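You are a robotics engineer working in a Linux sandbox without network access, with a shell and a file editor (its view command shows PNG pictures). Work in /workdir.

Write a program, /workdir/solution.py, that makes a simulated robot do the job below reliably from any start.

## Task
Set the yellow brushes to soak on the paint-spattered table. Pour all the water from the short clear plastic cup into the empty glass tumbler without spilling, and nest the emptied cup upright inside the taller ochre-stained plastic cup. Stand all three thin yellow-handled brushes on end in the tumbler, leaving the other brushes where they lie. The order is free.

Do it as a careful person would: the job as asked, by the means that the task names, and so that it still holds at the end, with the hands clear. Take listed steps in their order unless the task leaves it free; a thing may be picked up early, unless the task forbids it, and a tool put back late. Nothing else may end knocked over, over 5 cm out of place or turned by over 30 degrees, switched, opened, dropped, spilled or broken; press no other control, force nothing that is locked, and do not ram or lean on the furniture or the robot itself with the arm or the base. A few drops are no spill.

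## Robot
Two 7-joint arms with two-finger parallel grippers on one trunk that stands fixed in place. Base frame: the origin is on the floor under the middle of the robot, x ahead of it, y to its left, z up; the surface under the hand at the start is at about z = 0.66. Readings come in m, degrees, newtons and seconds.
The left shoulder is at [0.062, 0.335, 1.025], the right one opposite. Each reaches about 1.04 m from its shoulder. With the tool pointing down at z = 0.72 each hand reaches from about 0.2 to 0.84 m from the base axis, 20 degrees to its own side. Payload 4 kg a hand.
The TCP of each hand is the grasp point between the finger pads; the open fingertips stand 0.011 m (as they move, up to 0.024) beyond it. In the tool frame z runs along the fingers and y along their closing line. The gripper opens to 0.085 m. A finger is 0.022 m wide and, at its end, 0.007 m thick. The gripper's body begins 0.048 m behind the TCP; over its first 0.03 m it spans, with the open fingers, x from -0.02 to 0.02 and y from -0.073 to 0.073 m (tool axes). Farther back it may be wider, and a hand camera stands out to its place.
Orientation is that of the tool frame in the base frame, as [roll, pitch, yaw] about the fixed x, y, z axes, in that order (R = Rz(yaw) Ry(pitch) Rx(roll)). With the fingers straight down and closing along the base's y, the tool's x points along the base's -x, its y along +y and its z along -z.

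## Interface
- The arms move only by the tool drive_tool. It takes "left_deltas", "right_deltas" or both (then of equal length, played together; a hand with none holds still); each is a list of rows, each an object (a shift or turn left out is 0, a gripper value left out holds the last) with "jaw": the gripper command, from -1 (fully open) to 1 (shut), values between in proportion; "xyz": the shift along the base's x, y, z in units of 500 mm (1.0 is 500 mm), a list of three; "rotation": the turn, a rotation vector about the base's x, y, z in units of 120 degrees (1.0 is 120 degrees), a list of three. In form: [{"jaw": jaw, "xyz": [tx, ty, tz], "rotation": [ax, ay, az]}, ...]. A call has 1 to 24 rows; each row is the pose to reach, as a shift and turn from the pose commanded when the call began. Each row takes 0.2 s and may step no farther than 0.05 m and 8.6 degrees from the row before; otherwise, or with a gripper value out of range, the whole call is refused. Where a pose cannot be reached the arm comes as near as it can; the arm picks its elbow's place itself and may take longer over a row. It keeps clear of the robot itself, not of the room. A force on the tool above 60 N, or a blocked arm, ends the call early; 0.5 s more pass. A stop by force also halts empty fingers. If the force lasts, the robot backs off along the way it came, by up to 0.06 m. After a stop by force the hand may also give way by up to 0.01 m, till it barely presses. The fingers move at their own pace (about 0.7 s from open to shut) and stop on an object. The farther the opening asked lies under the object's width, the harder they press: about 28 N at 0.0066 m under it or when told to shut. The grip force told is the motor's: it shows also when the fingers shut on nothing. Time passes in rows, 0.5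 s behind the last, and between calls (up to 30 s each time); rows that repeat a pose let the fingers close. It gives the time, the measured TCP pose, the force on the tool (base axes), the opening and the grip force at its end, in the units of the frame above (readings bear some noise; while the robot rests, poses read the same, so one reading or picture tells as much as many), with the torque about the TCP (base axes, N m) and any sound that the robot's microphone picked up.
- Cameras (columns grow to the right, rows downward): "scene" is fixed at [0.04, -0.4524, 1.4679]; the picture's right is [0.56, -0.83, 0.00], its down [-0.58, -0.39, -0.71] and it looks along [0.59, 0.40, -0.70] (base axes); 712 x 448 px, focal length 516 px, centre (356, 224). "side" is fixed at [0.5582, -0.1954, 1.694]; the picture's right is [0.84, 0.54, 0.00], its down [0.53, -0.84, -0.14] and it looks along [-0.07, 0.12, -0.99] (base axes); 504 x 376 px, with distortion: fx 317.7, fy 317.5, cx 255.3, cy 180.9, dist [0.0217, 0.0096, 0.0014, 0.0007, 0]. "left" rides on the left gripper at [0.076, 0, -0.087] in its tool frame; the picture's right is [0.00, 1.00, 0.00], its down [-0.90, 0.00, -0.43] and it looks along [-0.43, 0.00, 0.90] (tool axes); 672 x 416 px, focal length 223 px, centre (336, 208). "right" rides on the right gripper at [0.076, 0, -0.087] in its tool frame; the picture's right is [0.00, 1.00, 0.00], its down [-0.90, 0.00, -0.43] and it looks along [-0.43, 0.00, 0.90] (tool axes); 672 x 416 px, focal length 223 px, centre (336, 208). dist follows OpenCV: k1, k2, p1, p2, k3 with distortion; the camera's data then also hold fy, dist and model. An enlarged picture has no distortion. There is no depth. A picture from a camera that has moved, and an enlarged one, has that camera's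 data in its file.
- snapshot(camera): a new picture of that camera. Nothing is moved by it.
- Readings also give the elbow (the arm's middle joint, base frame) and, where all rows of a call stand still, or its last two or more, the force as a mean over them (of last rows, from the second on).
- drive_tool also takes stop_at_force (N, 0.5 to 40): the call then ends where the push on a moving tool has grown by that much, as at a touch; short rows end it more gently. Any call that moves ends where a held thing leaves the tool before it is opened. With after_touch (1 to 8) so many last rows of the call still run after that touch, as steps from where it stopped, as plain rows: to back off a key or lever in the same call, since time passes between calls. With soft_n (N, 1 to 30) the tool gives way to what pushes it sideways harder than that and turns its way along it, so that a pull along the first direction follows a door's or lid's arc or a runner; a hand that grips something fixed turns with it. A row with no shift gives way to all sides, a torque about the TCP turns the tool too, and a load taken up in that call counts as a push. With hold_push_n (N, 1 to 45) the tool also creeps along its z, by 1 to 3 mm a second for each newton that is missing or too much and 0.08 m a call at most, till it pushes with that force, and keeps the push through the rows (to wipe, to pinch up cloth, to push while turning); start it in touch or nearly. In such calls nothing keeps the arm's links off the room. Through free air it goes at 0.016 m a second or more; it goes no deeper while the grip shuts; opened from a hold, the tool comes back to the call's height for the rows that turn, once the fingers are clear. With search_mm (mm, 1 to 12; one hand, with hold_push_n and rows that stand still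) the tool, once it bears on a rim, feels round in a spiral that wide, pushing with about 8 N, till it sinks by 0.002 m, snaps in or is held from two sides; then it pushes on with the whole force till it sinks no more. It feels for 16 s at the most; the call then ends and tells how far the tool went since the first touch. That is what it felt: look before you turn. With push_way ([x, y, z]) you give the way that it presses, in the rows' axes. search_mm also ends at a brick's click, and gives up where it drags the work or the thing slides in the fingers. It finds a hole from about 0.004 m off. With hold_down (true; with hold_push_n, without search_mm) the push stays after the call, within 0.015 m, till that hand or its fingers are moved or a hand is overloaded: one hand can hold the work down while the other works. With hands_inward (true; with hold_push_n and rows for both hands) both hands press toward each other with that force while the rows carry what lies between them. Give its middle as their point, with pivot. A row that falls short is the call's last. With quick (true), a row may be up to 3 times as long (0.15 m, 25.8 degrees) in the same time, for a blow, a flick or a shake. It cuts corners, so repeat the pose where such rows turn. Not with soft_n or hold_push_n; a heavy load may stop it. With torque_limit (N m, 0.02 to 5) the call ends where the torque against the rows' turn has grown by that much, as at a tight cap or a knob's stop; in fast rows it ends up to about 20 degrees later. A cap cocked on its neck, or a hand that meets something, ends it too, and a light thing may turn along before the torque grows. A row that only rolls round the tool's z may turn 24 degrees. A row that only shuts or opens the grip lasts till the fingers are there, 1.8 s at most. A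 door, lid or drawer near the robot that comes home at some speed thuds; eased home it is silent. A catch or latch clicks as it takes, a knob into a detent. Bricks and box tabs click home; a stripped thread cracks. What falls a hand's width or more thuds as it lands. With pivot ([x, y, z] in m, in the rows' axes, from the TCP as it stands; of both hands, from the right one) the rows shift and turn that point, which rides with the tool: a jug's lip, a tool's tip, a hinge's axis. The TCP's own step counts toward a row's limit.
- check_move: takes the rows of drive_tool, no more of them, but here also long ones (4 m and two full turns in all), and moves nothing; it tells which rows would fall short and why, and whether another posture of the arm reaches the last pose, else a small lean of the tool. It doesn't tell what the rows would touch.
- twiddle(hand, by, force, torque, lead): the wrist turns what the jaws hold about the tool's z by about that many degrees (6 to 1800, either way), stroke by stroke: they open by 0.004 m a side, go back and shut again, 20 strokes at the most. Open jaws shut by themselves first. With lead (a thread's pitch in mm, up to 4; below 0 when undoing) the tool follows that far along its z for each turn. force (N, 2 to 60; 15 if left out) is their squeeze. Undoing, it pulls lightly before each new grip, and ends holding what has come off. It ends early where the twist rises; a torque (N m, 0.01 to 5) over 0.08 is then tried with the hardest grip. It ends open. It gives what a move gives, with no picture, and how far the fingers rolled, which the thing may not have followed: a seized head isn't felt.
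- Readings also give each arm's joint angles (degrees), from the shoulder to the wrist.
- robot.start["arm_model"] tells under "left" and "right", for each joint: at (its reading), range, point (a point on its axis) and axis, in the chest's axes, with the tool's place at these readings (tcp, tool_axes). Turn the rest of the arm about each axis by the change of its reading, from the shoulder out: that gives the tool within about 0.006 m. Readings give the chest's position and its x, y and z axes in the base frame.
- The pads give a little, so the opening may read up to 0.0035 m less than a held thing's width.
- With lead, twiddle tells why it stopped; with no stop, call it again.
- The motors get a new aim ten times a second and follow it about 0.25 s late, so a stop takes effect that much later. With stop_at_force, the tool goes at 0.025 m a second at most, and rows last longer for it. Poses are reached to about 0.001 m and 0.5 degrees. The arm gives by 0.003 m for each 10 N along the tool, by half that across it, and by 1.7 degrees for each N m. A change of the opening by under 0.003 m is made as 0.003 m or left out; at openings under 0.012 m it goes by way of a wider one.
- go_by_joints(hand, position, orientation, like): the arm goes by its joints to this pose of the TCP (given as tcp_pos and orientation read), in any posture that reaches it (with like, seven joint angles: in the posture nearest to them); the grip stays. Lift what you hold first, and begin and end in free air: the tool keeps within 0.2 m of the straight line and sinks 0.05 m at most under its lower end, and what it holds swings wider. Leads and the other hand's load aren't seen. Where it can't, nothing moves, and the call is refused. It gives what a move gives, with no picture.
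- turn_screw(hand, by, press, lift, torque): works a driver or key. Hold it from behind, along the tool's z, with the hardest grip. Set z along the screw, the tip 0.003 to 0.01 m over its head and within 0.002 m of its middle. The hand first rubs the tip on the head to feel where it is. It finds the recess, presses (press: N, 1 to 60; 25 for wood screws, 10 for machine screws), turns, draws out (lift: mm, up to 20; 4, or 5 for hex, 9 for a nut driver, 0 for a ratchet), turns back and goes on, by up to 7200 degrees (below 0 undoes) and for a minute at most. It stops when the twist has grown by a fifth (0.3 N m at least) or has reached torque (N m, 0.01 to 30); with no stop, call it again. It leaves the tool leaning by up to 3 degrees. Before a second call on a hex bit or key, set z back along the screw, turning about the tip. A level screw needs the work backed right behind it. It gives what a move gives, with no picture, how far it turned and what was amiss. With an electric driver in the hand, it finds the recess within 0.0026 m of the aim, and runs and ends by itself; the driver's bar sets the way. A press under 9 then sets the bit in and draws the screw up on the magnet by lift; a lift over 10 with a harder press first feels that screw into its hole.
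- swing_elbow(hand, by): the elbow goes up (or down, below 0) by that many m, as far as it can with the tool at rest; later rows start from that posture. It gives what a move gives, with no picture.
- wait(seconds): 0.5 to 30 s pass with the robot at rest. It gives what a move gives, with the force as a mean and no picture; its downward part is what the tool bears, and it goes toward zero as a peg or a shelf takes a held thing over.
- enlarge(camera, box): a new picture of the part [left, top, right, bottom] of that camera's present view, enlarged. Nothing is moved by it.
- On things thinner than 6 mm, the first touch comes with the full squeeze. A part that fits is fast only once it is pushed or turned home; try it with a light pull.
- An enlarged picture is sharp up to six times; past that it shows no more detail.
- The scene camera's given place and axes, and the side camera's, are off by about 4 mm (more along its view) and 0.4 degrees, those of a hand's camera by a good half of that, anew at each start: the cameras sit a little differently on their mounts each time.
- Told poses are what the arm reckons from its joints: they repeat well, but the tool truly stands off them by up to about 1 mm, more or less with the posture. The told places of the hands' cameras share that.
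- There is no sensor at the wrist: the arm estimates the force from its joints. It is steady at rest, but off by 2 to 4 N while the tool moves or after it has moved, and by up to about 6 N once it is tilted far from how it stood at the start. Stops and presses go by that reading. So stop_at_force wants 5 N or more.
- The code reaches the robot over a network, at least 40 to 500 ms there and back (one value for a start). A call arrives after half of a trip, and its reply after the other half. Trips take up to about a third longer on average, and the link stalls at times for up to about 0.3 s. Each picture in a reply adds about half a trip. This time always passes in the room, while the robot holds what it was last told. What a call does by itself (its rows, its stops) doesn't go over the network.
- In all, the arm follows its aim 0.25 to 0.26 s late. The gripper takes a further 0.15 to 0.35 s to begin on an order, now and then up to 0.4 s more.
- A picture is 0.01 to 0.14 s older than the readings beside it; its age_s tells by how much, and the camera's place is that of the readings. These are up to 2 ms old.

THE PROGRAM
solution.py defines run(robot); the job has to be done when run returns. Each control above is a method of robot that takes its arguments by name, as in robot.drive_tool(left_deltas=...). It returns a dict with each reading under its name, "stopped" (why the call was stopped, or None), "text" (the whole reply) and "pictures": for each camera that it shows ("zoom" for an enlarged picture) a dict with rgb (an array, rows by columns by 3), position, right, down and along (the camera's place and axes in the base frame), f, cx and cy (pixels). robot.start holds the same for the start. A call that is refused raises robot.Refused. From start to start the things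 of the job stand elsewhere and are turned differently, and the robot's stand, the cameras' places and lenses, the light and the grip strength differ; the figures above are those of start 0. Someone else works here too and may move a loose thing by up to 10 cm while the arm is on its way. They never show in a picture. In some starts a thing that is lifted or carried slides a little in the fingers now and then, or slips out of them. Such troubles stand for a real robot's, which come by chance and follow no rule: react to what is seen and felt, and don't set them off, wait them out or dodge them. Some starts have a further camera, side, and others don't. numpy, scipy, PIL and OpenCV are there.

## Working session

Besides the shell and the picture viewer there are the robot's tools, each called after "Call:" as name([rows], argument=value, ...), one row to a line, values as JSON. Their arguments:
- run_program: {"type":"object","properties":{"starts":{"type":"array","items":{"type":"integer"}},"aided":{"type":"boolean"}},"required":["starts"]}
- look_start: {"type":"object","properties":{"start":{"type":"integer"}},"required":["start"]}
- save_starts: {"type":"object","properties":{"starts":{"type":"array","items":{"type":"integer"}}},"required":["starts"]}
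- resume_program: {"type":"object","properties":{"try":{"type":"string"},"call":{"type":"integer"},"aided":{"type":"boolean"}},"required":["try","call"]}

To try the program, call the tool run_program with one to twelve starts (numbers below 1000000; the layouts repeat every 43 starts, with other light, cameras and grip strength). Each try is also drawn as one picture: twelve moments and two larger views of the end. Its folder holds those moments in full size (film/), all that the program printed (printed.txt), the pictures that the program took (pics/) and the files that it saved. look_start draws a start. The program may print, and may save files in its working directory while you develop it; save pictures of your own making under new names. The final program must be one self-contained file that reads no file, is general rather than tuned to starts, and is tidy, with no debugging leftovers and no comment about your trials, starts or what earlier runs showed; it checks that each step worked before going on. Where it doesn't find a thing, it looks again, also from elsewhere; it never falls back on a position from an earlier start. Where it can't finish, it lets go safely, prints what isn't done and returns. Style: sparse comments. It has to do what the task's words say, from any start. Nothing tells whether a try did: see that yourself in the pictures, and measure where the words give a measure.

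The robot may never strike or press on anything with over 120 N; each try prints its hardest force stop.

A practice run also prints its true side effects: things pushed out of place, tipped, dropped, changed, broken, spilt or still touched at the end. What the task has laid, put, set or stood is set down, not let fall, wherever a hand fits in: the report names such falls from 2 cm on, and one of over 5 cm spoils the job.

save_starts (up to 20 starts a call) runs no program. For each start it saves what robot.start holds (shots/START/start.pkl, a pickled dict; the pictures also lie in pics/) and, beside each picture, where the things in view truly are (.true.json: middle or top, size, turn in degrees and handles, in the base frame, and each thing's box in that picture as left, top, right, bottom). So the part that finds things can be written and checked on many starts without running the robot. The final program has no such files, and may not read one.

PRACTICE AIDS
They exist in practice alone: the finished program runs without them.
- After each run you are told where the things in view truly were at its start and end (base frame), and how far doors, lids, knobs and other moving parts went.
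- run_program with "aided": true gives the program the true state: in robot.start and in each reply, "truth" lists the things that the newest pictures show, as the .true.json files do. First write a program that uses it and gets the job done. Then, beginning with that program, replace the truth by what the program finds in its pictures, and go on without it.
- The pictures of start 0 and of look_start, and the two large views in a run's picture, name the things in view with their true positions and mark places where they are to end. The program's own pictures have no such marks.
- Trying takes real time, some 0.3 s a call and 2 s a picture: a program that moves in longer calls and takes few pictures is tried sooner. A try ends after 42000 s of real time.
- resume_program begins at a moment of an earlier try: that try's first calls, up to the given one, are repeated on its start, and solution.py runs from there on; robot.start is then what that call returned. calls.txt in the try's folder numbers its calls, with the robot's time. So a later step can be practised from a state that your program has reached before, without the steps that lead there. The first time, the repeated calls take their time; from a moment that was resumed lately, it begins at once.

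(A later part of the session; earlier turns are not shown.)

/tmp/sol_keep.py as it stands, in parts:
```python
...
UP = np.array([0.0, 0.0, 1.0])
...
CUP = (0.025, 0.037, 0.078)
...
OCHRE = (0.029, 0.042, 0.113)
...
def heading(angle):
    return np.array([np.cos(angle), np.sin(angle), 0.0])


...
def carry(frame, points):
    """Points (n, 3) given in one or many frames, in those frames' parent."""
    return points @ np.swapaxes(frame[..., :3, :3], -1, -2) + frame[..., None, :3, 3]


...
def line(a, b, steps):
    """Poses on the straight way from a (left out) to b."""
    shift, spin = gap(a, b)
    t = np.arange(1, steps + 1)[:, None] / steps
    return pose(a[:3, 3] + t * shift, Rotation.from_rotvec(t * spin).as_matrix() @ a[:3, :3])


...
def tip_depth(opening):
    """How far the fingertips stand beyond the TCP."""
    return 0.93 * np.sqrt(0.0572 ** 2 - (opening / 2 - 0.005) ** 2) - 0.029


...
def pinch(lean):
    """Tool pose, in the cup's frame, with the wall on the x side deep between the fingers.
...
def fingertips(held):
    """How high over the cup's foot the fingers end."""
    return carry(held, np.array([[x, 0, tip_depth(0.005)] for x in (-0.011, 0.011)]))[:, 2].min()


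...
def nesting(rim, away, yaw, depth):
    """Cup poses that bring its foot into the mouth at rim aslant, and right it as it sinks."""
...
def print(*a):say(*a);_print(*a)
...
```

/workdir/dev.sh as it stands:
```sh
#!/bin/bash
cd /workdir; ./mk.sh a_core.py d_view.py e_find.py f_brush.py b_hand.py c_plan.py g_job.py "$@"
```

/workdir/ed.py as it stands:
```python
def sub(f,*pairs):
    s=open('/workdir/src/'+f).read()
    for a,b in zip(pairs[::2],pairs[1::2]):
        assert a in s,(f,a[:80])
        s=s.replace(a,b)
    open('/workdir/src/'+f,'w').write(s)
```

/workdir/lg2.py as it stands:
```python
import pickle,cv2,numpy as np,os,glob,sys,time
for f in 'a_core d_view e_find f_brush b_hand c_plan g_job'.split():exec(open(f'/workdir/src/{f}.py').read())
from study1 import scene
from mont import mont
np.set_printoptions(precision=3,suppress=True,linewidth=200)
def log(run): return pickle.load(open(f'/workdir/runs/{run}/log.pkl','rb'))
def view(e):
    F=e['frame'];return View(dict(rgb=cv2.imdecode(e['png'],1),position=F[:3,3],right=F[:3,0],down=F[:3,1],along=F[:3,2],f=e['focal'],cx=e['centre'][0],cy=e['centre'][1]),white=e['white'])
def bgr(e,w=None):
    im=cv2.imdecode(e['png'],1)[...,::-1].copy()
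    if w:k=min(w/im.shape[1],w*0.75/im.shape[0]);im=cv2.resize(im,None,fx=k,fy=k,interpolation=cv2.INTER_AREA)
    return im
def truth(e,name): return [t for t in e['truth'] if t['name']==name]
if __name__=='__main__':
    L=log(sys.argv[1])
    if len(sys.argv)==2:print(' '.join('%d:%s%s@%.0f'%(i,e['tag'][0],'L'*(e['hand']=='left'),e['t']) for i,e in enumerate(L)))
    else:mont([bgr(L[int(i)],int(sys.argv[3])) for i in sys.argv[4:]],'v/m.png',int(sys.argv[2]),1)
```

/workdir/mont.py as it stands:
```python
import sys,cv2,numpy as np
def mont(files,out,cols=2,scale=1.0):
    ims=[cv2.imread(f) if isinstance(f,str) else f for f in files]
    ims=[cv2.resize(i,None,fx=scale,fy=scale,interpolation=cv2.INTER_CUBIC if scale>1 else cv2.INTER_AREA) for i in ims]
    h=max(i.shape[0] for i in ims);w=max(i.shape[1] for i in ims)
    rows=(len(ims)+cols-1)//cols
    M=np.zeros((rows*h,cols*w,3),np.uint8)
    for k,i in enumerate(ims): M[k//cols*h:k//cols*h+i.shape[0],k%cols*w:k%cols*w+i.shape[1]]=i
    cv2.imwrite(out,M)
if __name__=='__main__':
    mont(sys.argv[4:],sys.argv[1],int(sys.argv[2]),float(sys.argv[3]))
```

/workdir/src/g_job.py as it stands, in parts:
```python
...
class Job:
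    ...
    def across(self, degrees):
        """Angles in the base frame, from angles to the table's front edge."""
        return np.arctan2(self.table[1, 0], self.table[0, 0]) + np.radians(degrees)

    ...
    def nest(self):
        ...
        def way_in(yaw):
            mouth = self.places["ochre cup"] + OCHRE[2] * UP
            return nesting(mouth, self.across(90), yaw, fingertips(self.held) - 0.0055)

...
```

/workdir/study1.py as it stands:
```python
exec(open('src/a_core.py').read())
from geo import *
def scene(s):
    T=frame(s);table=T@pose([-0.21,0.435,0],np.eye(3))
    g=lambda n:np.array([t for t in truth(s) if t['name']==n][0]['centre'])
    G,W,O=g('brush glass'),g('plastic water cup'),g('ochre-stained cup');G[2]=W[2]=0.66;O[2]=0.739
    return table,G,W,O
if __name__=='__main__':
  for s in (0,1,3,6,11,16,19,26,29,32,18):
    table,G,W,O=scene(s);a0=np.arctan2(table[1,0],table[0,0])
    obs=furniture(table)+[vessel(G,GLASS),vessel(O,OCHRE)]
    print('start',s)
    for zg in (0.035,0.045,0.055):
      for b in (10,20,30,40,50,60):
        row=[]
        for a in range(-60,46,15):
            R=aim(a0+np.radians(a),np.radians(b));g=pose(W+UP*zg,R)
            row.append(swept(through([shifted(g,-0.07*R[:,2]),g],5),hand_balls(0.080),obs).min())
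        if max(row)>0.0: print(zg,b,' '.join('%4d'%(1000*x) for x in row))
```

View /workdir/v/m.png

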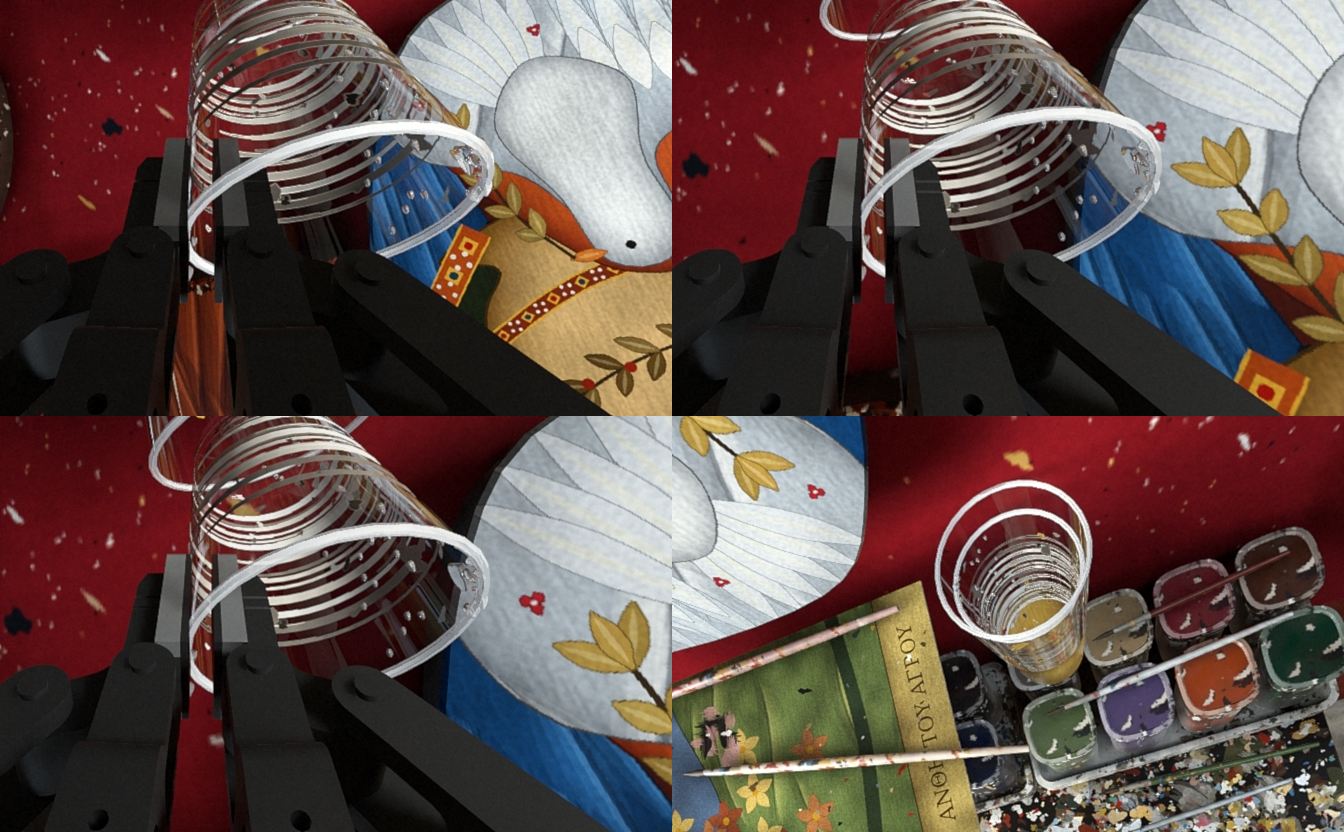

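```bash
cd /workdir && cat > t67.py <<'EOF'
from lg2 import *
R=[]
for d in sorted(glob.glob('runs/*/log.pkl')):
    run=d.split('/')[1]
    if int(run[:3])<22:continue
    L=log(run);S=[(i,e['tag'][:2],truth(e,'ochre-stained cup')[0],e) for i,e in enumerate(L) if truth(e,'ochre-stained cup')]
    N=[s for s in S if s[1][0]=='sees_nested']
    if not N:continue
    T0=S[0][2];T1=N[0][2];Rt=N[0][3]['table'][:3,:3];dv=1000*(np.array(T1['centre'])-T0['centre'])@Rt;dy=(T1['yaw']-T0['yaw']+180)%360-180
    C=[s for s in S if s[1]==['check_cup','nest']]
    R.append([np.linalg.norm(dv),abs(dy)])
    if np.linalg.norm(dv)>2.5 or abs(dy)>6:
        e=C[-1][3] if C else N[0][3];c=truth(e,'plastic water cup')[0]
        print(run,dv.round(0),dy,'before',(1000*(np.array(C[-1][2]['centre'])-T0['centre'])@Rt).round(0) if C else '', 'open',e['opening'],'loc err',(1000*(e['places']['ochre cup']+0.0565*UP-T0['centre'])@Rt).round(1),'cup err',(1000*(carry(e['pose']@np.linalg.inv(e['held']),0.039*UP[None])[0]-c['centre'])@Rt).round(1))
R=np.array(R);print(len(R),np.percentile(R,[50,80,90,95,100],axis=0))
EOF
timeout 570 python t67.py
```

```text
022_start15 [ 3. -3.  0.] -4.0 before [0. 0. 0.] open 0.0071 loc err [ 0.5 -0.7 -0.5] cup err [-0.8  4.   0.7]
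037_start97 [-4. -1.  0.] 6.0 before [0. 0. 0.] open 0.0064 loc err [ 0.3 -0.5 -0.5] cup err [1.3 3.8 0.7]
039_start140 [-3. -3.  0.] 7.0 before [0. 0. 0.] open 0.0069 loc err [-1.5 -0.9 -0.5] cup err [ 0.1  5.7 -1.5]
039_start149 [13. 17. -1.] -7.0 before [28. 13. -1.] open 0.0076 loc err [ 0.7 -0.2 -0.5] cup err [ 4.1  4.5 -1.1]
039_start151 [6. 4. 0.] 1.0 before [0. 0. 0.] open 0.008 loc err [-0.  -1.5 -0.5] cup err [-3.7 -2.4 -0.3]
041_start152 [-0. -3.  0.] -4.0 before [0. 0. 0.] open 0.0067 loc err [ 1.5  0.6 -0.5] cup err [ 1.6  3.2 -0.5]
041_start172 [-6. -4.  0.] 14.0 before [0. 0. 0.] open 0.0064 loc err [ 0.4 -0.8 -0.5] cup err [ 4.   3.9 -0.3]
90 [[ 1.     0.   ]
 [ 1.     1.   ]
 [ 1.414  3.   ]
 [ 3.822  4.   ]
 [21.237 14.   ]]
```

```bash
cd /workdir && cat > t68.py <<'EOF'
from lg2 import *
P=np.array([(*((CUP[0]+t*(CUP[1]-0.003-CUP[0]))*heading(a)[:2]),t*CUP[2]) for t in np.linspace(0,1,79) for a in np.radians(range(0,360,10))])
h=pinch(np.radians(32));d=fingertips(h)-0.0055;print(d)
C=nesting(np.zeros(3),np.pi/2,0,d);C=np.concatenate([line(a,b,2) for a,b in zip(C[1:-1],C[2:])])
for c in C:
    p=carry(c,P);m=p[:,2]<0.0
    if not m.any():print('low',p[:,2].min().round(4));continue
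    p=p[m];R=0.039+p[:,2]/OCHRE[2]*(0.039-0.028);s=np.sqrt(np.maximum(0,R**2-p[:,0]**2))
    print('depth %.0f tilt %.0f away %.1f wall %.1f'%(-1000*c[2,3],np.degrees(np.arccos(c[2,2])),1000*(s-p[:,1]).min(),1000*(s+p[:,1]).min()))
for r in ('041_start172','039_start151','041_start152','039_start140','037_start97','041_start144','041_start146'):
    e=[e for e in log(r) if e['tag'][:2]==['check_cup','nest']][-1]
    cup=np.linalg.inv(e['table'])@e['pose']@np.linalg.inv(e['held']);yaw=np.arctan2(cup[1,0],cup[0,0])
    end=nesting(np.zeros(3),np.pi/2,yaw,fingertips(e['held'])-0.0055)[-1]@e['held']
    tips=carry(end,np.array([[x,y,tip_depth(0.005)] for x in(-0.011,0.011) for y in(-0.0105,0.0105)]))
    print(r,'yaw %.0f'%np.degrees(yaw),(1000*np.c_[np.hypot(tips[:,0],tips[:,1]),tips[:,2]]).round(0).tolist())
EOF
python t68.py
```

```text
0.041704322987994945
low 0.0106
low 0.0066
low 0.0024
depth -10 tilt 28 away 10.4 wall 61.4
depth -5 tilt 27 away 10.0 wall 46.4
depth -1 tilt 26 away 9.7 wall 34.3
depth 4 tilt 25 away 9.2 wall 21.5
depth 9 tilt 24 away 8.9 wall 13.2
depth 14 tilt 22 away 8.7 wall 9.9
depth 19 tilt 19 away 8.9 wall 7.6
depth 25 tilt 16 away 8.6 wall 6.3
depth 30 tilt 13 away 8.8 wall 5.1
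depth 36 tilt 10 away 8.6 wall 5.1
depth 41 tilt 7 away 8.6 wall 5.1
041_start172 yaw 157 [[45.0, 12.0], [27.0, 16.0], [41.0, 2.0], [21.0, 6.0]]
039_start151 yaw 37 [[28.0, 19.0], [46.0, 16.0], [20.0, 5.0], [41.0, 2.0]]
041_start152 yaw 157 [[43.0, 13.0], [25.0, 17.0], [38.0, 2.0], [18.0, 6.0]]
039_start140 yaw 157 [[43.0, 13.0], [26.0, 17.0], [38.0, 2.0], [17.0, 6.0]]
037_start97 yaw 158 [[45.0, 11.0], [27.0, 15.0], [41.0, 2.0], [20.0, 6.0]]
041_start144 yaw -176 [[43.0, 17.0], [25.0, 20.0], [39.0, 4.0], [18.0, 7.0]]
041_start146 yaw 157 [[44.0, 12.0], [26.0, 16.0], [40.0, 2.0], [20.0, 6.0]]
```

```bash
cd /workdir && python - <<'EOF'
from ed import sub
sub('g_job.py','''            mouth = self.places["ochre cup"] + OCHRE[2] * UP
            return nesting(mouth, self.across(90), yaw, fingertips(self.held) - 0.0055)''','''            mouth = self.places["ochre cup"] + OCHRE[2] * UP + 0.0015 * self.table[:3, 1]
            return nesting(mouth, self.across(90), yaw, fingertips(self.held) - 0.0075)''')
EOF
./dev.sh z_dev.py; python -c "
print([(n,n%43) for n in (150,193,236,173,175,177,179,181,183,185,187,189)])"; cat t50.py | head -30; sed -n 1,60p sim.py
```

```text
[(150, 21), (193, 21), (236, 21), (173, 1), (175, 3), (177, 5), (179, 7), (181, 9), (183, 11), (185, 13), (187, 15), (189, 17)]
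from sim import *
import sim
n=24
m=R(n,globals());m.width=0.005;j=J(m);j.T,G,W,O=scene(n);j.true={'cup':W,'tumbler':G,'ochre cup':O}
print(G)
L=float(sys.argv[1])
j.lying=[(bframe(dict(yaw=-117,centre=[0.511,-0.199,0.663],size=[L])),L)]
j.prepare();del j.places['cup']
j.standing=[(np.radians(71),0.26),(np.radians(-29),0.193)]
print(np.degrees(j.across(0)))
for o in j.brush_grasps(j.lying):
    held=o[3];print('reach %.3f end %.3f cost %.2f'%(o[4],o[5],o[1]),held[:3,2].round(2),len(j.stands(held)),len(j.hand.postures(j.stands(held),j.obstacles())))
try:j.do_brushes()
except Failed as f:print(f)
print(NOTE)
# the job's planning alone, on true scenes
from lg2 import *
import geo,mock
def bframe(t):
    d=heading(np.radians(t['yaw']));return pose(np.array(t['centre'])+d*t['size'][0]/2,turn(UP,np.radians(t['yaw'])+np.pi))
NOTE=[]
class R(mock.Mock):
    def drive_tool(s,**k):
        r=super().drive_tool(**k)
        for h in('left','right'):
            if r[h+'_grip_width']==0:s.st[h+'_grip_width']=s.width
        return s.rep()
class J(Job):
    def find_table(s):s.table=s.T
    def settle_cameras(s):
        s.hand.yard=box(s.table,0.05,0.42,-0.3,-0.05,0,0.93)
        s.views=[sum(1 for _ in s.viewpoints(v)) for v in(ASLANT,OVERHEAD,TOPS)] if VIEWS else 0
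    def raters(s,*a):return [lambda f:np.ones(len(f))]
    def has_moved(s,*a):return False
    def locate(s,name):
        for _ in s.viewpoints(SHELF if "ochre" in name else ASLANT):
            s.places[name]=s.true[name];return s.true[name]
        raise Failed('no view of '+name)
    def check_cup(s):s.hand.load=moved(np.linalg.inv(s.held),vessel_balls(CUP))
    def sees_nested(s):
        s.robot.width=0.005;return any(True for _ in s.viewpoints(SHELF))
    def survey(s):
        for _ in s.viewpoints(OVERHEAD):
            if not s.lying:s.soaking=any(True for _ in s.viewpoints(TOPS))
            return s.lying
    def confirm_brush(s,frame,*a):return frame
    def stand_brush(s,length):
        Job.stand_brush(s,length);s.lying=[b for b in s.lying if b[1]!=length]
    def carry_aside(s,brush,lying):
        Job.carry_aside(s,brush,lying);s.lying=[b for b in s.lying if b[1]!=brush[1]]+[(s.trail[0]@np.linalg.inv(s.held),brush[1])]
_print=print
import builtins,lg2
lg2.print=lambda *a:NOTE.append(' '.join(map(str,a)))
_b=Hand.begin
def begin(self,paths,obs):
    who=sys._getframe(1).f_code.co_name
    if who=='gaze':return _b(self,paths,obs)
    try:k=_b(self,paths,obs)
    except Failed:NOTE.append('FAIL %s n%d'%(who,len(paths)));raise
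    NOTE.append('%s%d'%(who[0]+who[-1],len(paths)));return k
Hand.begin=begin
_r=Hand.route
def route(self,goal,obs):
    r=_r(self,goal,obs)
    if r is None:NOTE.append('x')
    return r
Hand.route=route
VIEWS=int(os.environ.get('VIEWS',0))
def trial(n,what,rng):
    m=R(n,globals());m.width=0.0085;j=J(m);j.T,G,W,O=scene(n);j.true={'cup':W,'tumbler':G,'ochre cup':O}
    j.lying=[(bframe(t),t['size'][0]) for t in geo.truth(n) if t['name']=='fine brush' and t['centre'][2]<0.68 and t['size'][0] in(0.26,0.193,0.168)]
    I=np.linalg.inv(j.T);info=''
    if what in j.true:
        while 1:
            p=j.true[what]+rng.uniform(0.03,0.1)*heading(rng.uniform(0,7));l=(I@np.r_[p,1])[:3]
```

Call:
run_program(starts=[150,193,173,175,177,179,181,183,185,187,189,191], aided=true)

```text
start 150: the program ran to its end; ended at 447 s after 278 calls; force stops 0; side effects: none; picture: runs/042_start150/film.png
truly, at the start (base frame, m): plastic water cup middle [0.63, 0.25, 0.699], turned -90.0 degrees; brush glass middle [0.52, 0.27, 0.71], turned -90.0 degrees; ochre-stained cup middle [0.8, 0.155, 0.796], turned -90.0 degrees; fine brush middle [0.425, 0.063, 0.663], turned 75.0 degrees; fine brush middle [0.485, 0.09, 0.663], turned -90.0 degrees; fine brush middle [0.547, 0.137, 0.663], turned 72.0 degrees; pale lily slat middle [0.341, 0.559, 0.981], turned 0.0 degrees; grape slat middle [0.429, 0.559, 0.98], turned 0.0 degrees; square-headed lily slat middle [0.256, 0.559, 0.982], turned 0.0 degrees; coppered lily slat middle [0.174, 0.559, 0.979], turned 0.0 degrees; water lily slat middle [0.095, 0.559, 0.979], turned 0.0 degrees
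truly, at the end (base frame, m): plastic water cup middle [0.801, 0.155, 0.8], turned -28.0 degrees; brush glass middle [0.52, 0.27, 0.71], turned -90.0 degrees; ochre-stained cup middle [0.801, 0.155, 0.796], turned -88.0 degrees; fine brush middle [0.491, 0.3, 0.784], turned -62.0 degrees; fine brush middle [0.531, 0.293, 0.755], turned -112.0 degrees; fine brush middle [0.528, 0.28, 0.746], turned -139.0 degrees; grape slat middle [0.429, 0.559, 0.98], turned 0.0 degrees; pale lily slat middle [0.341, 0.559, 0.981], turned 0.0 degrees; fine brush middle [0.73, 0.273, 0.849], turned 77.0 degrees; picture card middle [0.738, 0.318, 0.845], turned -90.0 degrees; oval painted panel middle [0.822, 0.307, 1.15], turned -90.0 degrees; square-headed lily slat middle [0.256, 0.559, 0.982], turned 0.0 degrees; waterfall panel middle [0.823, -0.066, 1.274], turned -90.0 degrees; paint rag middle [0.433, 0.356, 0.678], its own corners [[0.35, 0.341, 0.658], [0.486, 0.314, 0.662], [0.51, 0.36, 0.664], [0.38, 0.394, 0.661]], 35% lying open; wicker basket middle [0.742, 0.312, 0.792], turned -88.0 degrees; rinsing mug middle [0.51, 0.424, 0.696], turned 135.0 degrees
Done: pouring the water
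Done: nesting the cup
Done: standing the brushes

start 193: the program ran to its end; ended at 496 s after 309 calls; force stops 0; side effects: none; picture: runs/042_start193/film.png
truly, at the start (base frame, m): plastic water cup middle [0.63, 0.25, 0.699], turned -90.0 degrees; brush glass middle [0.52, 0.27, 0.71], turned -90.0 degrees; ochre-stained cup middle [0.8, 0.155, 0.796], turned -90.0 degrees; fine brush middle [0.425, 0.063, 0.663], turned 75.0 degrees; fine brush middle [0.485, 0.09, 0.663], turned -90.0 degrees; fine brush middle [0.547, 0.137, 0.663], turned 72.0 degrees; pale lily slat middle [0.341, 0.559, 0.981], turned 0.0 degrees; grape slat middle [0.429, 0.559, 0.98], turned 0.0 degrees; square-headed lily slat middle [0.256, 0.559, 0.982], turned 0.0 degrees; coppered lily slat middle [0.174, 0.559, 0.979], turned 0.0 degrees; water lily slat middle [0.095, 0.559, 0.979], turned 0.0 degrees
truly, at the end (base frame, m): plastic water cup middle [0.803, 0.157, 0.8], turned -35.0 degrees; brush glass middle [0.518, 0.268, 0.71], turned -90.0 degrees; ochre-stained cup middle [0.803, 0.157, 0.796], turned -95.0 degrees; fine brush middle [0.559, 0.28, 0.783], turned -155.0 degrees; fine brush middle [0.529, 0.291, 0.754], turned -111.0 degrees; fine brush middle [0.535, 0.28, 0.745], turned -113.0 degrees; fine brush middle [0.73, 0.273, 0.849], turned 77.0 degrees; oval painted panel middle [0.822, 0.306, 1.15], turned -90.0 degrees; grape slat middle [0.429, 0.559, 0.98], turned 0.0 degrees; picture card middle [0.738, 0.318, 0.845], turned -90.0 degrees; pale lily slat middle [0.341, 0.559, 0.981], turned 0.0 degrees; fine brush middle [0.808, 0.325, 0.849], turned 89.0 degrees; wicker basket middle [0.742, 0.312, 0.792], turned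 -88.0 degrees; waterfall panel middle [0.823, -0.066, 1.274], turned -90.0 degrees; square-headed lily slat middle [0.256, 0.559, 0.982], turned 0.0 degrees; dark blue pot lid middle [0.746, 0.233, 0.736], turned -92.0 degrees
Trying again: stopped in row 5 (left hand): the held thing left the tool; the commanded pose is now the measured one
Done: pouring the water
Done: nesting the cup
Done: standing the brushes

start 173: the program ran to its end; ended at 394 s after 243 calls; force stops 0; side effects: none; picture: runs/042_start173/film.png
truly, at the start (base frame, m): plastic water cup middle [0.622, -0.127, 0.699], turned -135.0 degrees; brush glass middle [0.561, -0.047, 0.71], turned -82.0 degrees; ochre-stained cup middle [0.675, -0.315, 0.796], turned -135.0 degrees; fine brush middle [0.409, -0.044, 0.663], turned -140.0 degrees; fine brush middle [0.407, -0.138, 0.663], turned -135.0 degrees; fine brush middle [0.488, -0.216, 0.663], turned 17.0 degrees; waterfall panel middle [0.536, -0.487, 1.274], turned -135.0 degrees; oval painted panel middle [0.798, -0.223, 1.15], turned -135.0 degrees; fine brush middle [0.709, -0.181, 0.849], turned 32.0 degrees; red ochre pot lid middle [0.554, -0.36, 0.736], turned -134.0 degrees; dark green pot lid middle [0.512, -0.402, 0.736], turned -137.0 degrees; fine brush middle [0.591, -0.347, 0.742], turned 50.0 degrees; violet pot lid middle [0.596, -0.318, 0.736], turned -136.0 degrees; fine brush middle [0.601, -0.399, 0.742], turned 51.0 degrees; crimson pot lid middle [0.596, -0.402, 0.736], turned -135.0 degrees; green earth pot lid middle [0.638, -0.275, 0.736], turned -133.0 degrees
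truly, at the end (base frame, m): plastic water cup middle [0.675, -0.314, 0.809], turned 178.0 degrees; brush glass middle [0.561, -0.047, 0.71], turned -82.0 degrees; ochre-stained cup middle [0.675, -0.315, 0.796], turned -135.0 degrees; fine brush middle [0.579, -0.01, 0.782], turned -111.0 degrees; fine brush middle [0.582, -0.059, 0.754], turned 161.0 degrees; fine brush middle [0.569, -0.05, 0.748], turned -169.0 degrees; grape slat middle [0.699, 0.233, 0.98], turned -45.0 degrees; square-headed lily slat middle [0.576, 0.356, 0.982], turned -45.0 degrees; fine brush middle [0.709, -0.181, 0.849], turned 32.0 degrees; pale lily slat middle [0.636, 0.296, 0.981], turned -45.0 degrees; oval painted panel middle [0.798, -0.223, 1.15], turned -135.0 degrees; picture card middle [0.747, -0.155, 0.845], turned -135.0 degrees; coppered lily slat middle [0.518, 0.413, 0.979], turned -45.0 degrees; water lily slat middle [0.462, 0.469, 0.979], turned -45.0 degrees; wicker basket middle [0.745, -0.163, 0.792], turned -133.0 degrees; fine brush middle [0.801, -0.2, 0.849], turned 44.0 degrees
Done: pouring the water
Done: nesting the cup
Done: standing the brushes

start 175: the program ran to its end; ended at 412 s after 245 calls; force stops 0; side effects: none; picture: runs/042_start175/film.png
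truly, at the start (base frame, m): plastic water cup middle [0.622, -0.127, 0.699], turned -135.0 degrees; brush glass middle [0.544, -0.065, 0.71], turned -143.0 degrees; ochre-stained cup middle [0.675, -0.315, 0.796], turned -135.0 degrees; fine brush middle [0.392, -0.018, 0.663], turned 35.0 degrees; fine brush middle [0.407, -0.138, 0.663], turned -135.0 degrees; fine brush middle [0.453, -0.184, 0.663], turned -135.0 degrees; waterfall panel middle [0.536, -0.487, 1.274], turned -135.0 degrees; pale lily slat middle [0.636, 0.296, 0.981], turned -45.0 degrees; grape slat middle [0.699, 0.233, 0.98], turned -45.0 degrees; square-headed lily slat middle [0.576, 0.356, 0.982], turned -45.0 degrees; round painted panel middle [0.434, -0.598, 0.82], turned -135.0 degrees; coppered lily slat middle [0.518, 0.413, 0.979], turned -45.0 degrees; dark green pot lid middle [0.512, -0.402, 0.736], turned -137.0 degrees; red ochre pot lid middle [0.554, -0.36, 0.736], turned -134.0 degrees; burnt umber pot lid middle [0.554, -0.444, 0.736], turned -134.0 degrees; fine brush middle [0.591, -0.347, 0.742], turned 50.0 degrees
truly, at the end (base frame, m): plastic water cup middle [0.676, -0.315, 0.809], turned 176.0 degrees; brush glass middle [0.544, -0.065, 0.71], turned -143.0 degrees; ochre-stained cup middle [0.676, -0.314, 0.796], turned -136.0 degrees; fine brush middle [0.586, -0.075, 0.782], turned 165.0 degrees; fine brush middle [0.562, -0.061, 0.757], turned -168.0 degrees; fine brush middle [0.539, -0.085, 0.745], turned 112.0 degrees; oval painted panel middle [0.798, -0.223, 1.15], turned -135.0 degrees; fine brush middle [0.709, -0.181, 0.849], turned 32.0 degrees; grape slat middle [0.699, 0.233, 0.98], turned -45.0 degrees; picture card middle [0.747, -0.155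, 0.845], turned -135.0 degrees; square-headed lily slat middle [0.576, 0.356, 0.982], turned -45.0 degrees; pale lily slat middle [0.636, 0.296, 0.981], turned -45.0 degrees; coppered lily slat middle [0.518, 0.413, 0.979], turned -45.0 degrees; fine brush middle [0.801, -0.2, 0.849], turned 44.0 degrees; water lily slat middle [0.462, 0.469, 0.979], turned -45.0 degrees; wicker basket middle [0.745, -0.163, 0.792], turned -133.0 degrees
Done: pouring the water
Done: nesting the cup
Done: standing the brushes

start 177: the program ran to its end; ended at 442 s after 273 calls; force stops 0; side effects: none; picture: runs/042_start177/film.png
truly, at the start (base frame, m): plastic water cup middle [0.552, -0.198, 0.699], turned -135.0 degrees; brush glass middle [0.471, -0.112, 0.71], turned 79.0 degrees; ochre-stained cup middle [0.605, -0.385, 0.796], turned -135.0 degrees; fine brush middle [0.334, -0.146, 0.663], turned 48.0 degrees; fine brush middle [0.324, -0.218, 0.663], turned 48.0 degrees; fine brush middle [0.394, -0.292, 0.663], turned -170.0 degrees; waterfall panel middle [0.465, -0.557, 1.274], turned -135.0 degrees; grape slat middle [0.628, 0.163, 0.98], turned -45.0 degrees; pale lily slat middle [0.566, 0.225, 0.981], turned -45.0 degrees; oval painted panel middle [0.728, -0.294, 1.15], turned -135.0 degrees; square-headed lily slat middle [0.506, 0.285, 0.982], turned -45.0 degrees; picture card middle [0.676, -0.226, 0.845], turned -135.0 degrees; fine brush middle [0.638, -0.252, 0.849], turned 32.0 degrees; dark green pot lid middle [0.441, -0.472, 0.736], turned -137.0 degrees; red ochre pot lid middle [0.483, -0.43, 0.736], turned -134.0 degrees; fine brush middle [0.521, -0.418, 0.742], turned 50.0 degrees
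truly, at the end (base frame, m): plastic water cup middle [0.604, -0.385, 0.808], turned -85.0 degrees; brush glass middle [0.471, -0.112, 0.71], turned 79.0 degrees; ochre-stained cup middle [0.605, -0.385, 0.796], turned -135.0 degrees; fine brush middle [0.5, -0.081, 0.782], turned -132.0 degrees; fine brush middle [0.47, -0.136, 0.754], turned 98.0 degrees; fine brush middle [0.475, -0.115, 0.749], turned 146.0 degrees; square-headed lily slat middle [0.506, 0.285, 0.982], turned -45.0 degrees; grape slat middle [0.628, 0.163, 0.98], turned -45.0 degrees; coppered lily slat middle [0.448, 0.343, 0.979], turned -45.0 degrees; fine brush middle [0.638, -0.252, 0.849], turned 32.0 degrees; pale lily slat middle [0.566, 0.225, 0.981], turned -45.0 degrees; picture card middle [0.676, -0.226, 0.845], turned -135.0 degrees; water lily slat middle [0.392, 0.399, 0.979], turned -45.0 degrees; oval painted panel middle [0.728, -0.294, 1.15], turned -135.0 degrees; paint rag middle [0.487, 0.016, 0.678], its own corners [[0.418, 0.064, 0.658], [0.495, -0.051, 0.662], [0.544, -0.035, 0.664], [0.476, 0.081, 0.661]], 35% lying open; laurel slat middle [0.336, 0.453, 0.976], turned -45.0 degrees
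Done: pouring the water
Done: nesting the cup
Done: standing the brushes

start 179: the program ran to its end; ended at 504 s after 352 calls; force stops 0; side effects: none; picture: runs/042_start179/film.png
truly, at the start (base frame, m): plastic water cup middle [0.622, -0.127, 0.699], turned -135.0 degrees; brush glass middle [0.526, -0.014, 0.71], turned -105.0 degrees; ochre-stained cup middle [0.675, -0.315, 0.796], turned -135.0 degrees; fine brush middle [0.368, -0.085, 0.663], turned -135.0 degrees; fine brush middle [0.4, -0.129, 0.663], turned 31.0 degrees; fine brush middle [0.479, -0.161, 0.663], turned 41.0 degrees; waterfall panel middle [0.536, -0.487, 1.274], turned -135.0 degrees; grape slat middle [0.699, 0.233, 0.98], turned -45.0 degrees; pale lily slat middle [0.636, 0.296, 0.981], turned -45.0 degrees; square-headed lily slat middle [0.576, 0.356, 0.982], turned -45.0 degrees; coppered lily slat middle [0.518, 0.413, 0.979], turned -45.0 degrees; oval painted panel middle [0.798, -0.223, 1.15], turned -135.0 degrees; dark green pot lid middle [0.512, -0.402, 0.736], turned -137.0 degrees; red ochre pot lid middle [0.554, -0.36, 0.736], turned -134.0 degrees; fine brush middle [0.709, -0.181, 0.849], turned 32.0 degrees; fine brush middle [0.591, -0.347, 0.742], turned 50.0 degrees
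truly, at the end (base frame, m): plastic water cup middle [0.675, -0.315, 0.8], turned -135.0 degrees; brush glass middle [0.527, -0.017, 0.71], turned -105.0 degrees; ochre-stained cup middle [0.675, -0.315, 0.796], turned -135.0 degrees; fine brush middle [0.57, -0.018, 0.782], turned 176.0 degrees; fine brush middle [0.544, -0.011, 0.757], turned -158.0 degrees; fine brush middle [0.524, -0.037, 0.745], turned 117.0 degrees; oval painted panel middle [0.798, -0.223, 1.15], turned -135.0 degrees; fine brush middle [0.709, -0.181, 0.849], turned 32.0 degrees; grape slat middle [0.699, 0.233, 0.98], turned -45.0 degrees; picture card middle [0.747, -0.155, 0.845], turned -135.0 degrees; square-headed lily slat middle [0.576, 0.356, 0.982], turned -45.0 degrees; pale lily slat middle [0.636, 0.296, 0.981], turned -45.0 degrees; coppered lily slat middle [0.518, 0.413, 0.979], turned -45.0 degrees; fine brush middle [0.801, -0.2, 0.849], turned 44.0 degrees; wicker basket middle [0.745, -0.163, 0.792], turned -133.0 degrees; water lily slat middle [0.462, 0.469, 0.979], turned -45.0 degrees
Trying again: stopped (right hand): the arm was blocked (upper arm on something outside); the commanded pose is now the measured one
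Trying again: no way for the arm from here
Done: pouring the water
Done: nesting the cup
Done: standing the brushes

start 181: the program ran to its end; ended at 420 s after 269 calls; force stops 0; side effects: none; picture: runs/042_start181/film.png
truly, at the start (base frame, m): plastic water cup middle [0.616, -0.107, 0.699], turned -144.0 degrees; brush glass middle [0.547, -0.027, 0.71], turned 87.0 degrees; ochre-stained cup middle [0.675, -0.315, 0.796], turned -135.0 degrees; fine brush middle [0.364, -0.094, 0.663], turned -137.0 degrees; fine brush middle [0.407, -0.138, 0.663], turned -135.0 degrees; fine brush middle [0.489, -0.189, 0.663], turned -89.0 degrees; grape slat middle [0.699, 0.233, 0.98], turned -45.0 degrees; pale lily slat middle [0.636, 0.296, 0.981], turned -45.0 degrees; waterfall panel middle [0.536, -0.487, 1.274], turned -135.0 degrees; square-headed lily slat middle [0.576, 0.356, 0.982], turned -45.0 degrees; coppered lily slat middle [0.518, 0.413, 0.979], turned -45.0 degrees; oval painted panel middle [0.798, -0.223, 1.15], turned -135.0 degrees; fine brush middle [0.709, -0.181, 0.849], turned 32.0 degrees; picture card middle [0.747, -0.155, 0.845], turned -135.0 degrees; paint rag middle [0.558, 0.087, 0.678], its own corners [[0.489, 0.135, 0.658], [0.566, 0.02, 0.662], [0.615, 0.035, 0.664], [0.547, 0.152, 0.661]], 35% lying open; rinsing mug middle [0.66, 0.08, 0.696], turned 90.0 degrees
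truly, at the end (base frame, m): plastic water cup middle [0.675, -0.315, 0.8], turned -166.0 degrees; brush glass middle [0.547, -0.027, 0.71], turned 87.0 degrees; ochre-stained cup middle [0.675, -0.315, 0.796], turned -136.0 degrees; fine brush middle [0.58, -0.001, 0.782], turned -134.0 degrees; fine brush middle [0.564, -0.045, 0.754], turned 141.0 degrees; fine brush middle [0.554, -0.03, 0.748], turned 174.0 degrees; square-headed lily slat middle [0.576, 0.356, 0.982], turned -45.0 degrees; coppered lily slat middle [0.518, 0.413, 0.979], turned -45.0 degrees; grape slat middle [0.699, 0.233, 0.98], turned -45.0 degrees; pale lily slat middle [0.636, 0.296, 0.981], turned -45.0 degrees; fine brush middle [0.709, -0.181, 0.849], turned 32.0 degrees; water lily slat middle [0.462, 0.469, 0.979], turned -45.0 degrees; oval painted panel middle [0.798, -0.223, 1.15], turned -135.0 degrees; picture card middle [0.747, -0.155, 0.845], turned -135.0 degrees; laurel slat middle [0.407, 0.524, 0.976], turned -45.0 degrees; wicker basket middle [0.745, -0.163, 0.792], turned -133.0 degrees
Trying again: stopped in row 7 (right hand): the held thing left the tool; the commanded pose is now the measured one
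Done: pouring the water
Done: nesting the cup
Done: standing the brushes

start 183: the program ran to its end; ended at 418 s after 270 calls; force stops 0; side effects: none; picture: runs/042_start183/film.png
truly, at the start (base frame, m): plastic water cup middle [0.596, -0.196, 0.699], turned -144.0 degrees; brush glass middle [0.559, -0.106, 0.71], turned -135.0 degrees; ochre-stained cup middle [0.675, -0.385, 0.796], turned -135.0 degrees; fine brush middle [0.343, -0.175, 0.663], turned -129.0 degrees; fine brush middle [0.407, -0.209, 0.663], turned -135.0 degrees; fine brush middle [0.448, -0.231, 0.663], turned -122.0 degrees; grape slat middle [0.699, 0.163, 0.98], turned -45.0 degrees; pale lily slat middle [0.636, 0.225, 0.981], turned -45.0 degrees; square-headed lily slat middle [0.576, 0.285, 0.982], turned -45.0 degrees; waterfall panel middle [0.536, -0.557, 1.274], turned -135.0 degrees; coppered lily slat middle [0.518, 0.343, 0.979], turned -45.0 degrees; red ochre pot lid middle [0.554, -0.43, 0.736], turned -134.0 degrees; dark green pot lid middle [0.512, -0.472, 0.736], turned -137.0 degrees; fine brush middle [0.709, -0.252, 0.849], turned 32.0 degrees; fine brush middle [0.591, -0.418, 0.742], turned 50.0 degrees; violet pot lid middle [0.596, -0.388, 0.736], turned -136.0 degrees
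truly, at the end (base frame, m): plastic water cup middle [0.675, -0.385, 0.805], turned 170.0 degrees; brush glass middle [0.559, -0.106, 0.71], turned -135.0 degrees; ochre-stained cup middle [0.675, -0.385, 0.796], turned -135.0 degrees; fine brush middle [0.574, -0.067, 0.782], turned -109.0 degrees; fine brush middle [0.582, -0.114, 0.754], turned -178.0 degrees; fine brush middle [0.57, -0.115, 0.746], turned 158.0 degrees; square-headed lily slat middle [0.576, 0.285, 0.982], turned -45.0 degrees; pale lily slat middle [0.636, 0.225, 0.981], turned -45.0 degrees; coppered lily slat middle [0.518, 0.343, 0.979], turned -45.0 degrees; fine brush middle [0.709, -0.252, 0.849], turned 32.0 degrees; grape slat middle [0.699, 0.163, 0.98], turned -45.0 degrees; picture card middle [0.747, -0.226, 0.845], turned -135.0 degrees; water lily slat middle [0.462, 0.399, 0.979], turned -45.0 degrees; oval painted panel middle [0.798, -0.294, 1.15], turned -135.0 degrees; paint rag middle [0.558, 0.016, 0.678], its own corners [[0.489, 0.064, 0.658], [0.566, -0.051, 0.662], [0.615, -0.035, 0.664], [0.547, 0.081, 0.661]], 35% lying open; wicker basket middle [0.745, -0.234, 0.792], turned -133.0 degrees
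Trying again: a brush isn't where it was
Done: pouring the water
Done: nesting the cup
Done: standing the brushes

start 185: the program ran to its end; ended at 359 s after 261 calls; force stops 0; side effects: none; picture: runs/042_start185/film.png
truly, at the start (base frame, m): plastic water cup middle [0.587, -0.163, 0.699], turned -135.0 degrees; brush glass middle [0.509, -0.093, 0.71], turned -137.0 degrees; ochre-stained cup middle [0.64, -0.35, 0.796], turned -135.0 degrees; fine brush middle [0.372, -0.076, 0.663], turned -124.0 degrees; fine brush middle [0.371, -0.173, 0.663], turned -135.0 degrees; fine brush middle [0.407, -0.241, 0.663], turned -154.0 degrees; waterfall panel middle [0.5, -0.522, 1.274], turned -135.0 degrees; grape slat middle [0.663, 0.198, 0.98], turned -45.0 degrees; pale lily slat middle [0.601, 0.261, 0.981], turned -45.0 degrees; square-headed lily slat middle [0.541, 0.321, 0.982], turned -45.0 degrees; coppered lily slat middle [0.483, 0.378, 0.979], turned -45.0 degrees; fine brush middle [0.674, -0.217, 0.849], turned 32.0 degrees; picture card middle [0.711, -0.191, 0.845], turned -135.0 degrees; oval painted panel middle [0.763, -0.259, 1.15], turned -135.0 degrees; round painted panel middle [0.399, -0.634, 0.82], turned -135.0 degrees; rinsing mug middle [0.625, 0.045, 0.696], turned 90.0 degrees
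truly, at the end (base frame, m): plastic water cup middle [0.64, -0.35, 0.8], turned -166.0 degrees; brush glass middle [0.509, -0.093, 0.71], turned -137.0 degrees; ochre-stained cup middle [0.64, -0.35, 0.796], turned -136.0 degrees; fine brush middle [0.55, -0.083, 0.782], turned -175.0 degrees; fine brush middle [0.532, -0.105, 0.755], turned 146.0 degrees; fine brush middle [0.519, -0.084, 0.745], turned -143.0 degrees; oval painted panel middle [0.763, -0.259, 1.15], turned -135.0 degrees; fine brush middle [0.674, -0.217, 0.849], turned 32.0 degrees; picture card middle [0.711, -0.191, 0.845], turned -135.0 degrees; square-headed lily slat middle [0.541, 0.321, 0.982], turned -45.0 degrees; coppered lily slat middle [0.483, 0.378, 0.979], turned -45.0 degrees; grape slat middle [0.663, 0.198, 0.98], turned -45.0 degrees; pale lily slat middle [0.601, 0.261, 0.981], turned -45.0 degrees; water lily slat middle [0.427, 0.434, 0.979], turned -45.0 degrees; fine brush middle [0.766, -0.235, 0.849], turned 44.0 degrees; wicker basket middle [0.71, -0.198, 0.792], turned -133.0 degrees
Trying again: a brush isn't where it was
Done: pouring the water
Done: nesting the cup
Done: standing the brushes

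start 187: the program ran to its end; ended at 437 s after 266 calls; force stops 0; side effects: none; picture: runs/042_start187/film.png
truly, at the start (base frame, m): plastic water cup middle [0.63, -0.081, 0.699], turned 56.0 degrees; brush glass middle [0.525, -0.03, 0.71], turned -170.0 degrees; ochre-stained cup middle [0.675, -0.315, 0.796], turned -135.0 degrees; fine brush middle [0.359, -0.09, 0.663], turned 46.0 degrees; fine brush middle [0.407, -0.138, 0.663], turned -135.0 degrees; fine brush middle [0.406, -0.168, 0.663], turned -136.0 degrees; waterfall panel middle [0.536, -0.487, 1.274], turned -135.0 degrees; dark green pot lid middle [0.512, -0.402, 0.736], turned -137.0 degrees; oval painted panel middle [0.798, -0.223, 1.15], turned -135.0 degrees; red ochre pot lid middle [0.554, -0.36, 0.736], turned -134.0 degrees; fine brush middle [0.591, -0.347, 0.742], turned 50.0 degrees; fine brush middle [0.709, -0.181, 0.849], turned 32.0 degrees; violet pot lid middle [0.596, -0.318, 0.736], turned -136.0 degrees; fine brush middle [0.601, -0.399, 0.742], turned 51.0 degrees; burnt umber pot lid middle [0.554, -0.444, 0.736], turned -134.0 degrees; crimson pot lid middle [0.596, -0.402, 0.736], turned -135.0 degrees
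truly, at the end (base frame, m): plastic water cup middle [0.676, -0.315, 0.8], turned 15.0 degrees; brush glass middle [0.525, -0.03, 0.71], turned -170.0 degrees; ochre-stained cup middle [0.676, -0.315, 0.796], turned -135.0 degrees; fine brush middle [0.539, 0.01, 0.782], turned -108.0 degrees; fine brush middle [0.538, -0.019, 0.757], turned -138.0 degrees; fine brush middle [0.53, -0.031, 0.75], turned 175.0 degrees; oval painted panel middle [0.798, -0.223, 1.15], turned -135.0 degrees; fine brush middle [0.709, -0.181, 0.849], turned 32.0 degrees; grape slat middle [0.699, 0.233, 0.98], turned -45.0 degrees; picture card middle [0.747, -0.155, 0.845], turned -135.0 degrees; pale lily slat middle [0.636, 0.296, 0.981], turned -45.0 degrees; square-headed lily slat middle [0.576, 0.356, 0.982], turned -45.0 degrees; fine brush middle [0.801, -0.2, 0.849], turned 44.0 degrees; wicker basket middle [0.745, -0.163, 0.792], turned -133.0 degrees; coppered lily slat middle [0.518, 0.413, 0.979], turned -45.0 degrees; dark blue pot lid middle [0.692, -0.221, 0.736], turned -137.0 degrees
Trying again: a brush isn't where it was
Done: pouring the water
Done: nesting the cup
Done: standing the brushes

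start 189: the program ran to its end; ended at 339 s after 238 calls; force stops 0; side effects: none; picture: runs/042_start189/film.png
truly, at the start (base frame, m): plastic water cup middle [0.639, -0.083, 0.699], turned -124.0 degrees; brush glass middle [0.534, -0.033, 0.71], turned 180.0 degrees; ochre-stained cup middle [0.675, -0.315, 0.796], turned -135.0 degrees; fine brush middle [0.38, -0.045, 0.663], turned -127.0 degrees; fine brush middle [0.407, -0.138, 0.663], turned -135.0 degrees; fine brush middle [0.479, -0.183, 0.663], turned -99.0 degrees; waterfall panel middle [0.536, -0.487, 1.274], turned -135.0 degrees; pale lily slat middle [0.636, 0.296, 0.981], turned -45.0 degrees; grape slat middle [0.699, 0.233, 0.98], turned -45.0 degrees; square-headed lily slat middle [0.576, 0.356, 0.982], turned -45.0 degrees; oval painted panel middle [0.798, -0.223, 1.15], turned -135.0 degrees; coppered lily slat middle [0.518, 0.413, 0.979], turned -45.0 degrees; dark green pot lid middle [0.512, -0.402, 0.736], turned -137.0 degrees; red ochre pot lid middle [0.554, -0.36, 0.736], turned -134.0 degrees; round painted panel middle [0.434, -0.598, 0.82], turned -135.0 degrees; fine brush middle [0.591, -0.347, 0.742], turned 50.0 degrees
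truly, at the end (base frame, m): plastic water cup middle [0.675, -0.315, 0.8], turned -165.0 degrees; brush glass middle [0.534, -0.033, 0.71], turned 180.0 degrees; ochre-stained cup middle [0.675, -0.315, 0.796], turned -135.0 degrees; fine brush middle [0.576, -0.03, 0.784], turned -170.0 degrees; fine brush middle [0.55, -0.052, 0.754], turned 143.0 degrees; fine brush middle [0.526, -0.013, 0.746], turned -107.0 degrees; oval painted panel middle [0.798, -0.223, 1.15], turned -135.0 degrees; fine brush middle [0.709, -0.181, 0.849], turned 32.0 degrees; grape slat middle [0.699, 0.233, 0.98], turned -45.0 degrees; picture card middle [0.747, -0.155, 0.845], turned -135.0 degrees; square-headed lily slat middle [0.576, 0.356, 0.982], turned -45.0 degrees; pale lily slat middle [0.636, 0.296, 0.981], turned -45.0 degrees; coppered lily slat middle [0.518, 0.413, 0.979], turned -45.0 degrees; fine brush middle [0.801, -0.2, 0.849], turned 44.0 degrees; wicker basket middle [0.745, -0.163, 0.792], turned -133.0 degrees; water lily slat middle [0.462, 0.469, 0.979], turned -45.0 degrees
Done: pouring the water
Done: nesting the cup
Done: standing the brushes

start 191: the program ran to its end; ended at 473 s after 254 calls; force stops 0; side effects: none; picture: runs/042_start191/film.png
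truly, at the start (base frame, m): plastic water cup middle [0.612, -0.184, 0.699], turned -140.0 degrees; brush glass middle [0.559, -0.106, 0.71], turned -135.0 degrees; ochre-stained cup middle [0.675, -0.385, 0.796], turned -135.0 degrees; fine brush middle [0.368, -0.156, 0.663], turned -135.0 degrees; fine brush middle [0.437, -0.195, 0.663], turned 31.0 degrees; fine brush middle [0.453, -0.255, 0.663], turned -135.0 degrees; grape slat middle [0.699, 0.163, 0.98], turned -45.0 degrees; pale lily slat middle [0.636, 0.225, 0.981], turned -45.0 degrees; waterfall panel middle [0.536, -0.558, 1.274], turned -135.0 degrees; square-headed lily slat middle [0.576, 0.285, 0.982], turned -45.0 degrees; coppered lily slat middle [0.518, 0.343, 0.979], turned -45.0 degrees; water lily slat middle [0.462, 0.398, 0.979], turned -45.0 degrees; oval painted panel middle [0.798, -0.294, 1.15], turned -135.0 degrees; paint rag middle [0.558, 0.016, 0.678], its own corners [[0.489, 0.064, 0.658], [0.566, -0.051, 0.662], [0.615, -0.036, 0.664], [0.547, 0.081, 0.661]], 35% lying open; laurel slat middle [0.407, 0.453, 0.976], turned -45.0 degrees; rinsing mug middle [0.66, 0.01, 0.696], turned 90.0 degrees
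truly, at the end (base frame, m): plastic water cup middle [0.676, -0.385, 0.808], turned 174.0 degrees; brush glass middle [0.559, -0.106, 0.71], turned -135.0 degrees; ochre-stained cup middle [0.675, -0.385, 0.796], turned -135.0 degrees; fine brush middle [0.601, -0.111, 0.782], turned 172.0 degrees; fine brush middle [0.574, -0.098, 0.757], turned -158.0 degrees; fine brush middle [0.561, -0.101, 0.75], turned -122.0 degrees; fine brush middle [0.709, -0.252, 0.849], turned 32.0 degrees; oval painted panel middle [0.798, -0.294, 1.15], turned -135.0 degrees; picture card middle [0.747, -0.226, 0.845], turned -135.0 degrees; square-headed lily slat middle [0.576, 0.285, 0.982], turned -45.0 degrees; pale lily slat middle [0.636, 0.225, 0.981], turned -45.0 degrees; fine brush middle [0.801, -0.271, 0.849], turned 44.0 degrees; wicker basket middle [0.745, -0.234, 0.792], turned -133.0 degrees; coppered lily slat middle [0.518, 0.343, 0.979], turned -45.0 degrees; green earth pot lid middle [0.638, -0.346, 0.736], turned -133.0 degrees; dark blue pot lid middle [0.692, -0.292, 0.736], turned -137.0 degrees
Done: pouring the water
Done: nesting the cup
Done: standing the brushes
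```

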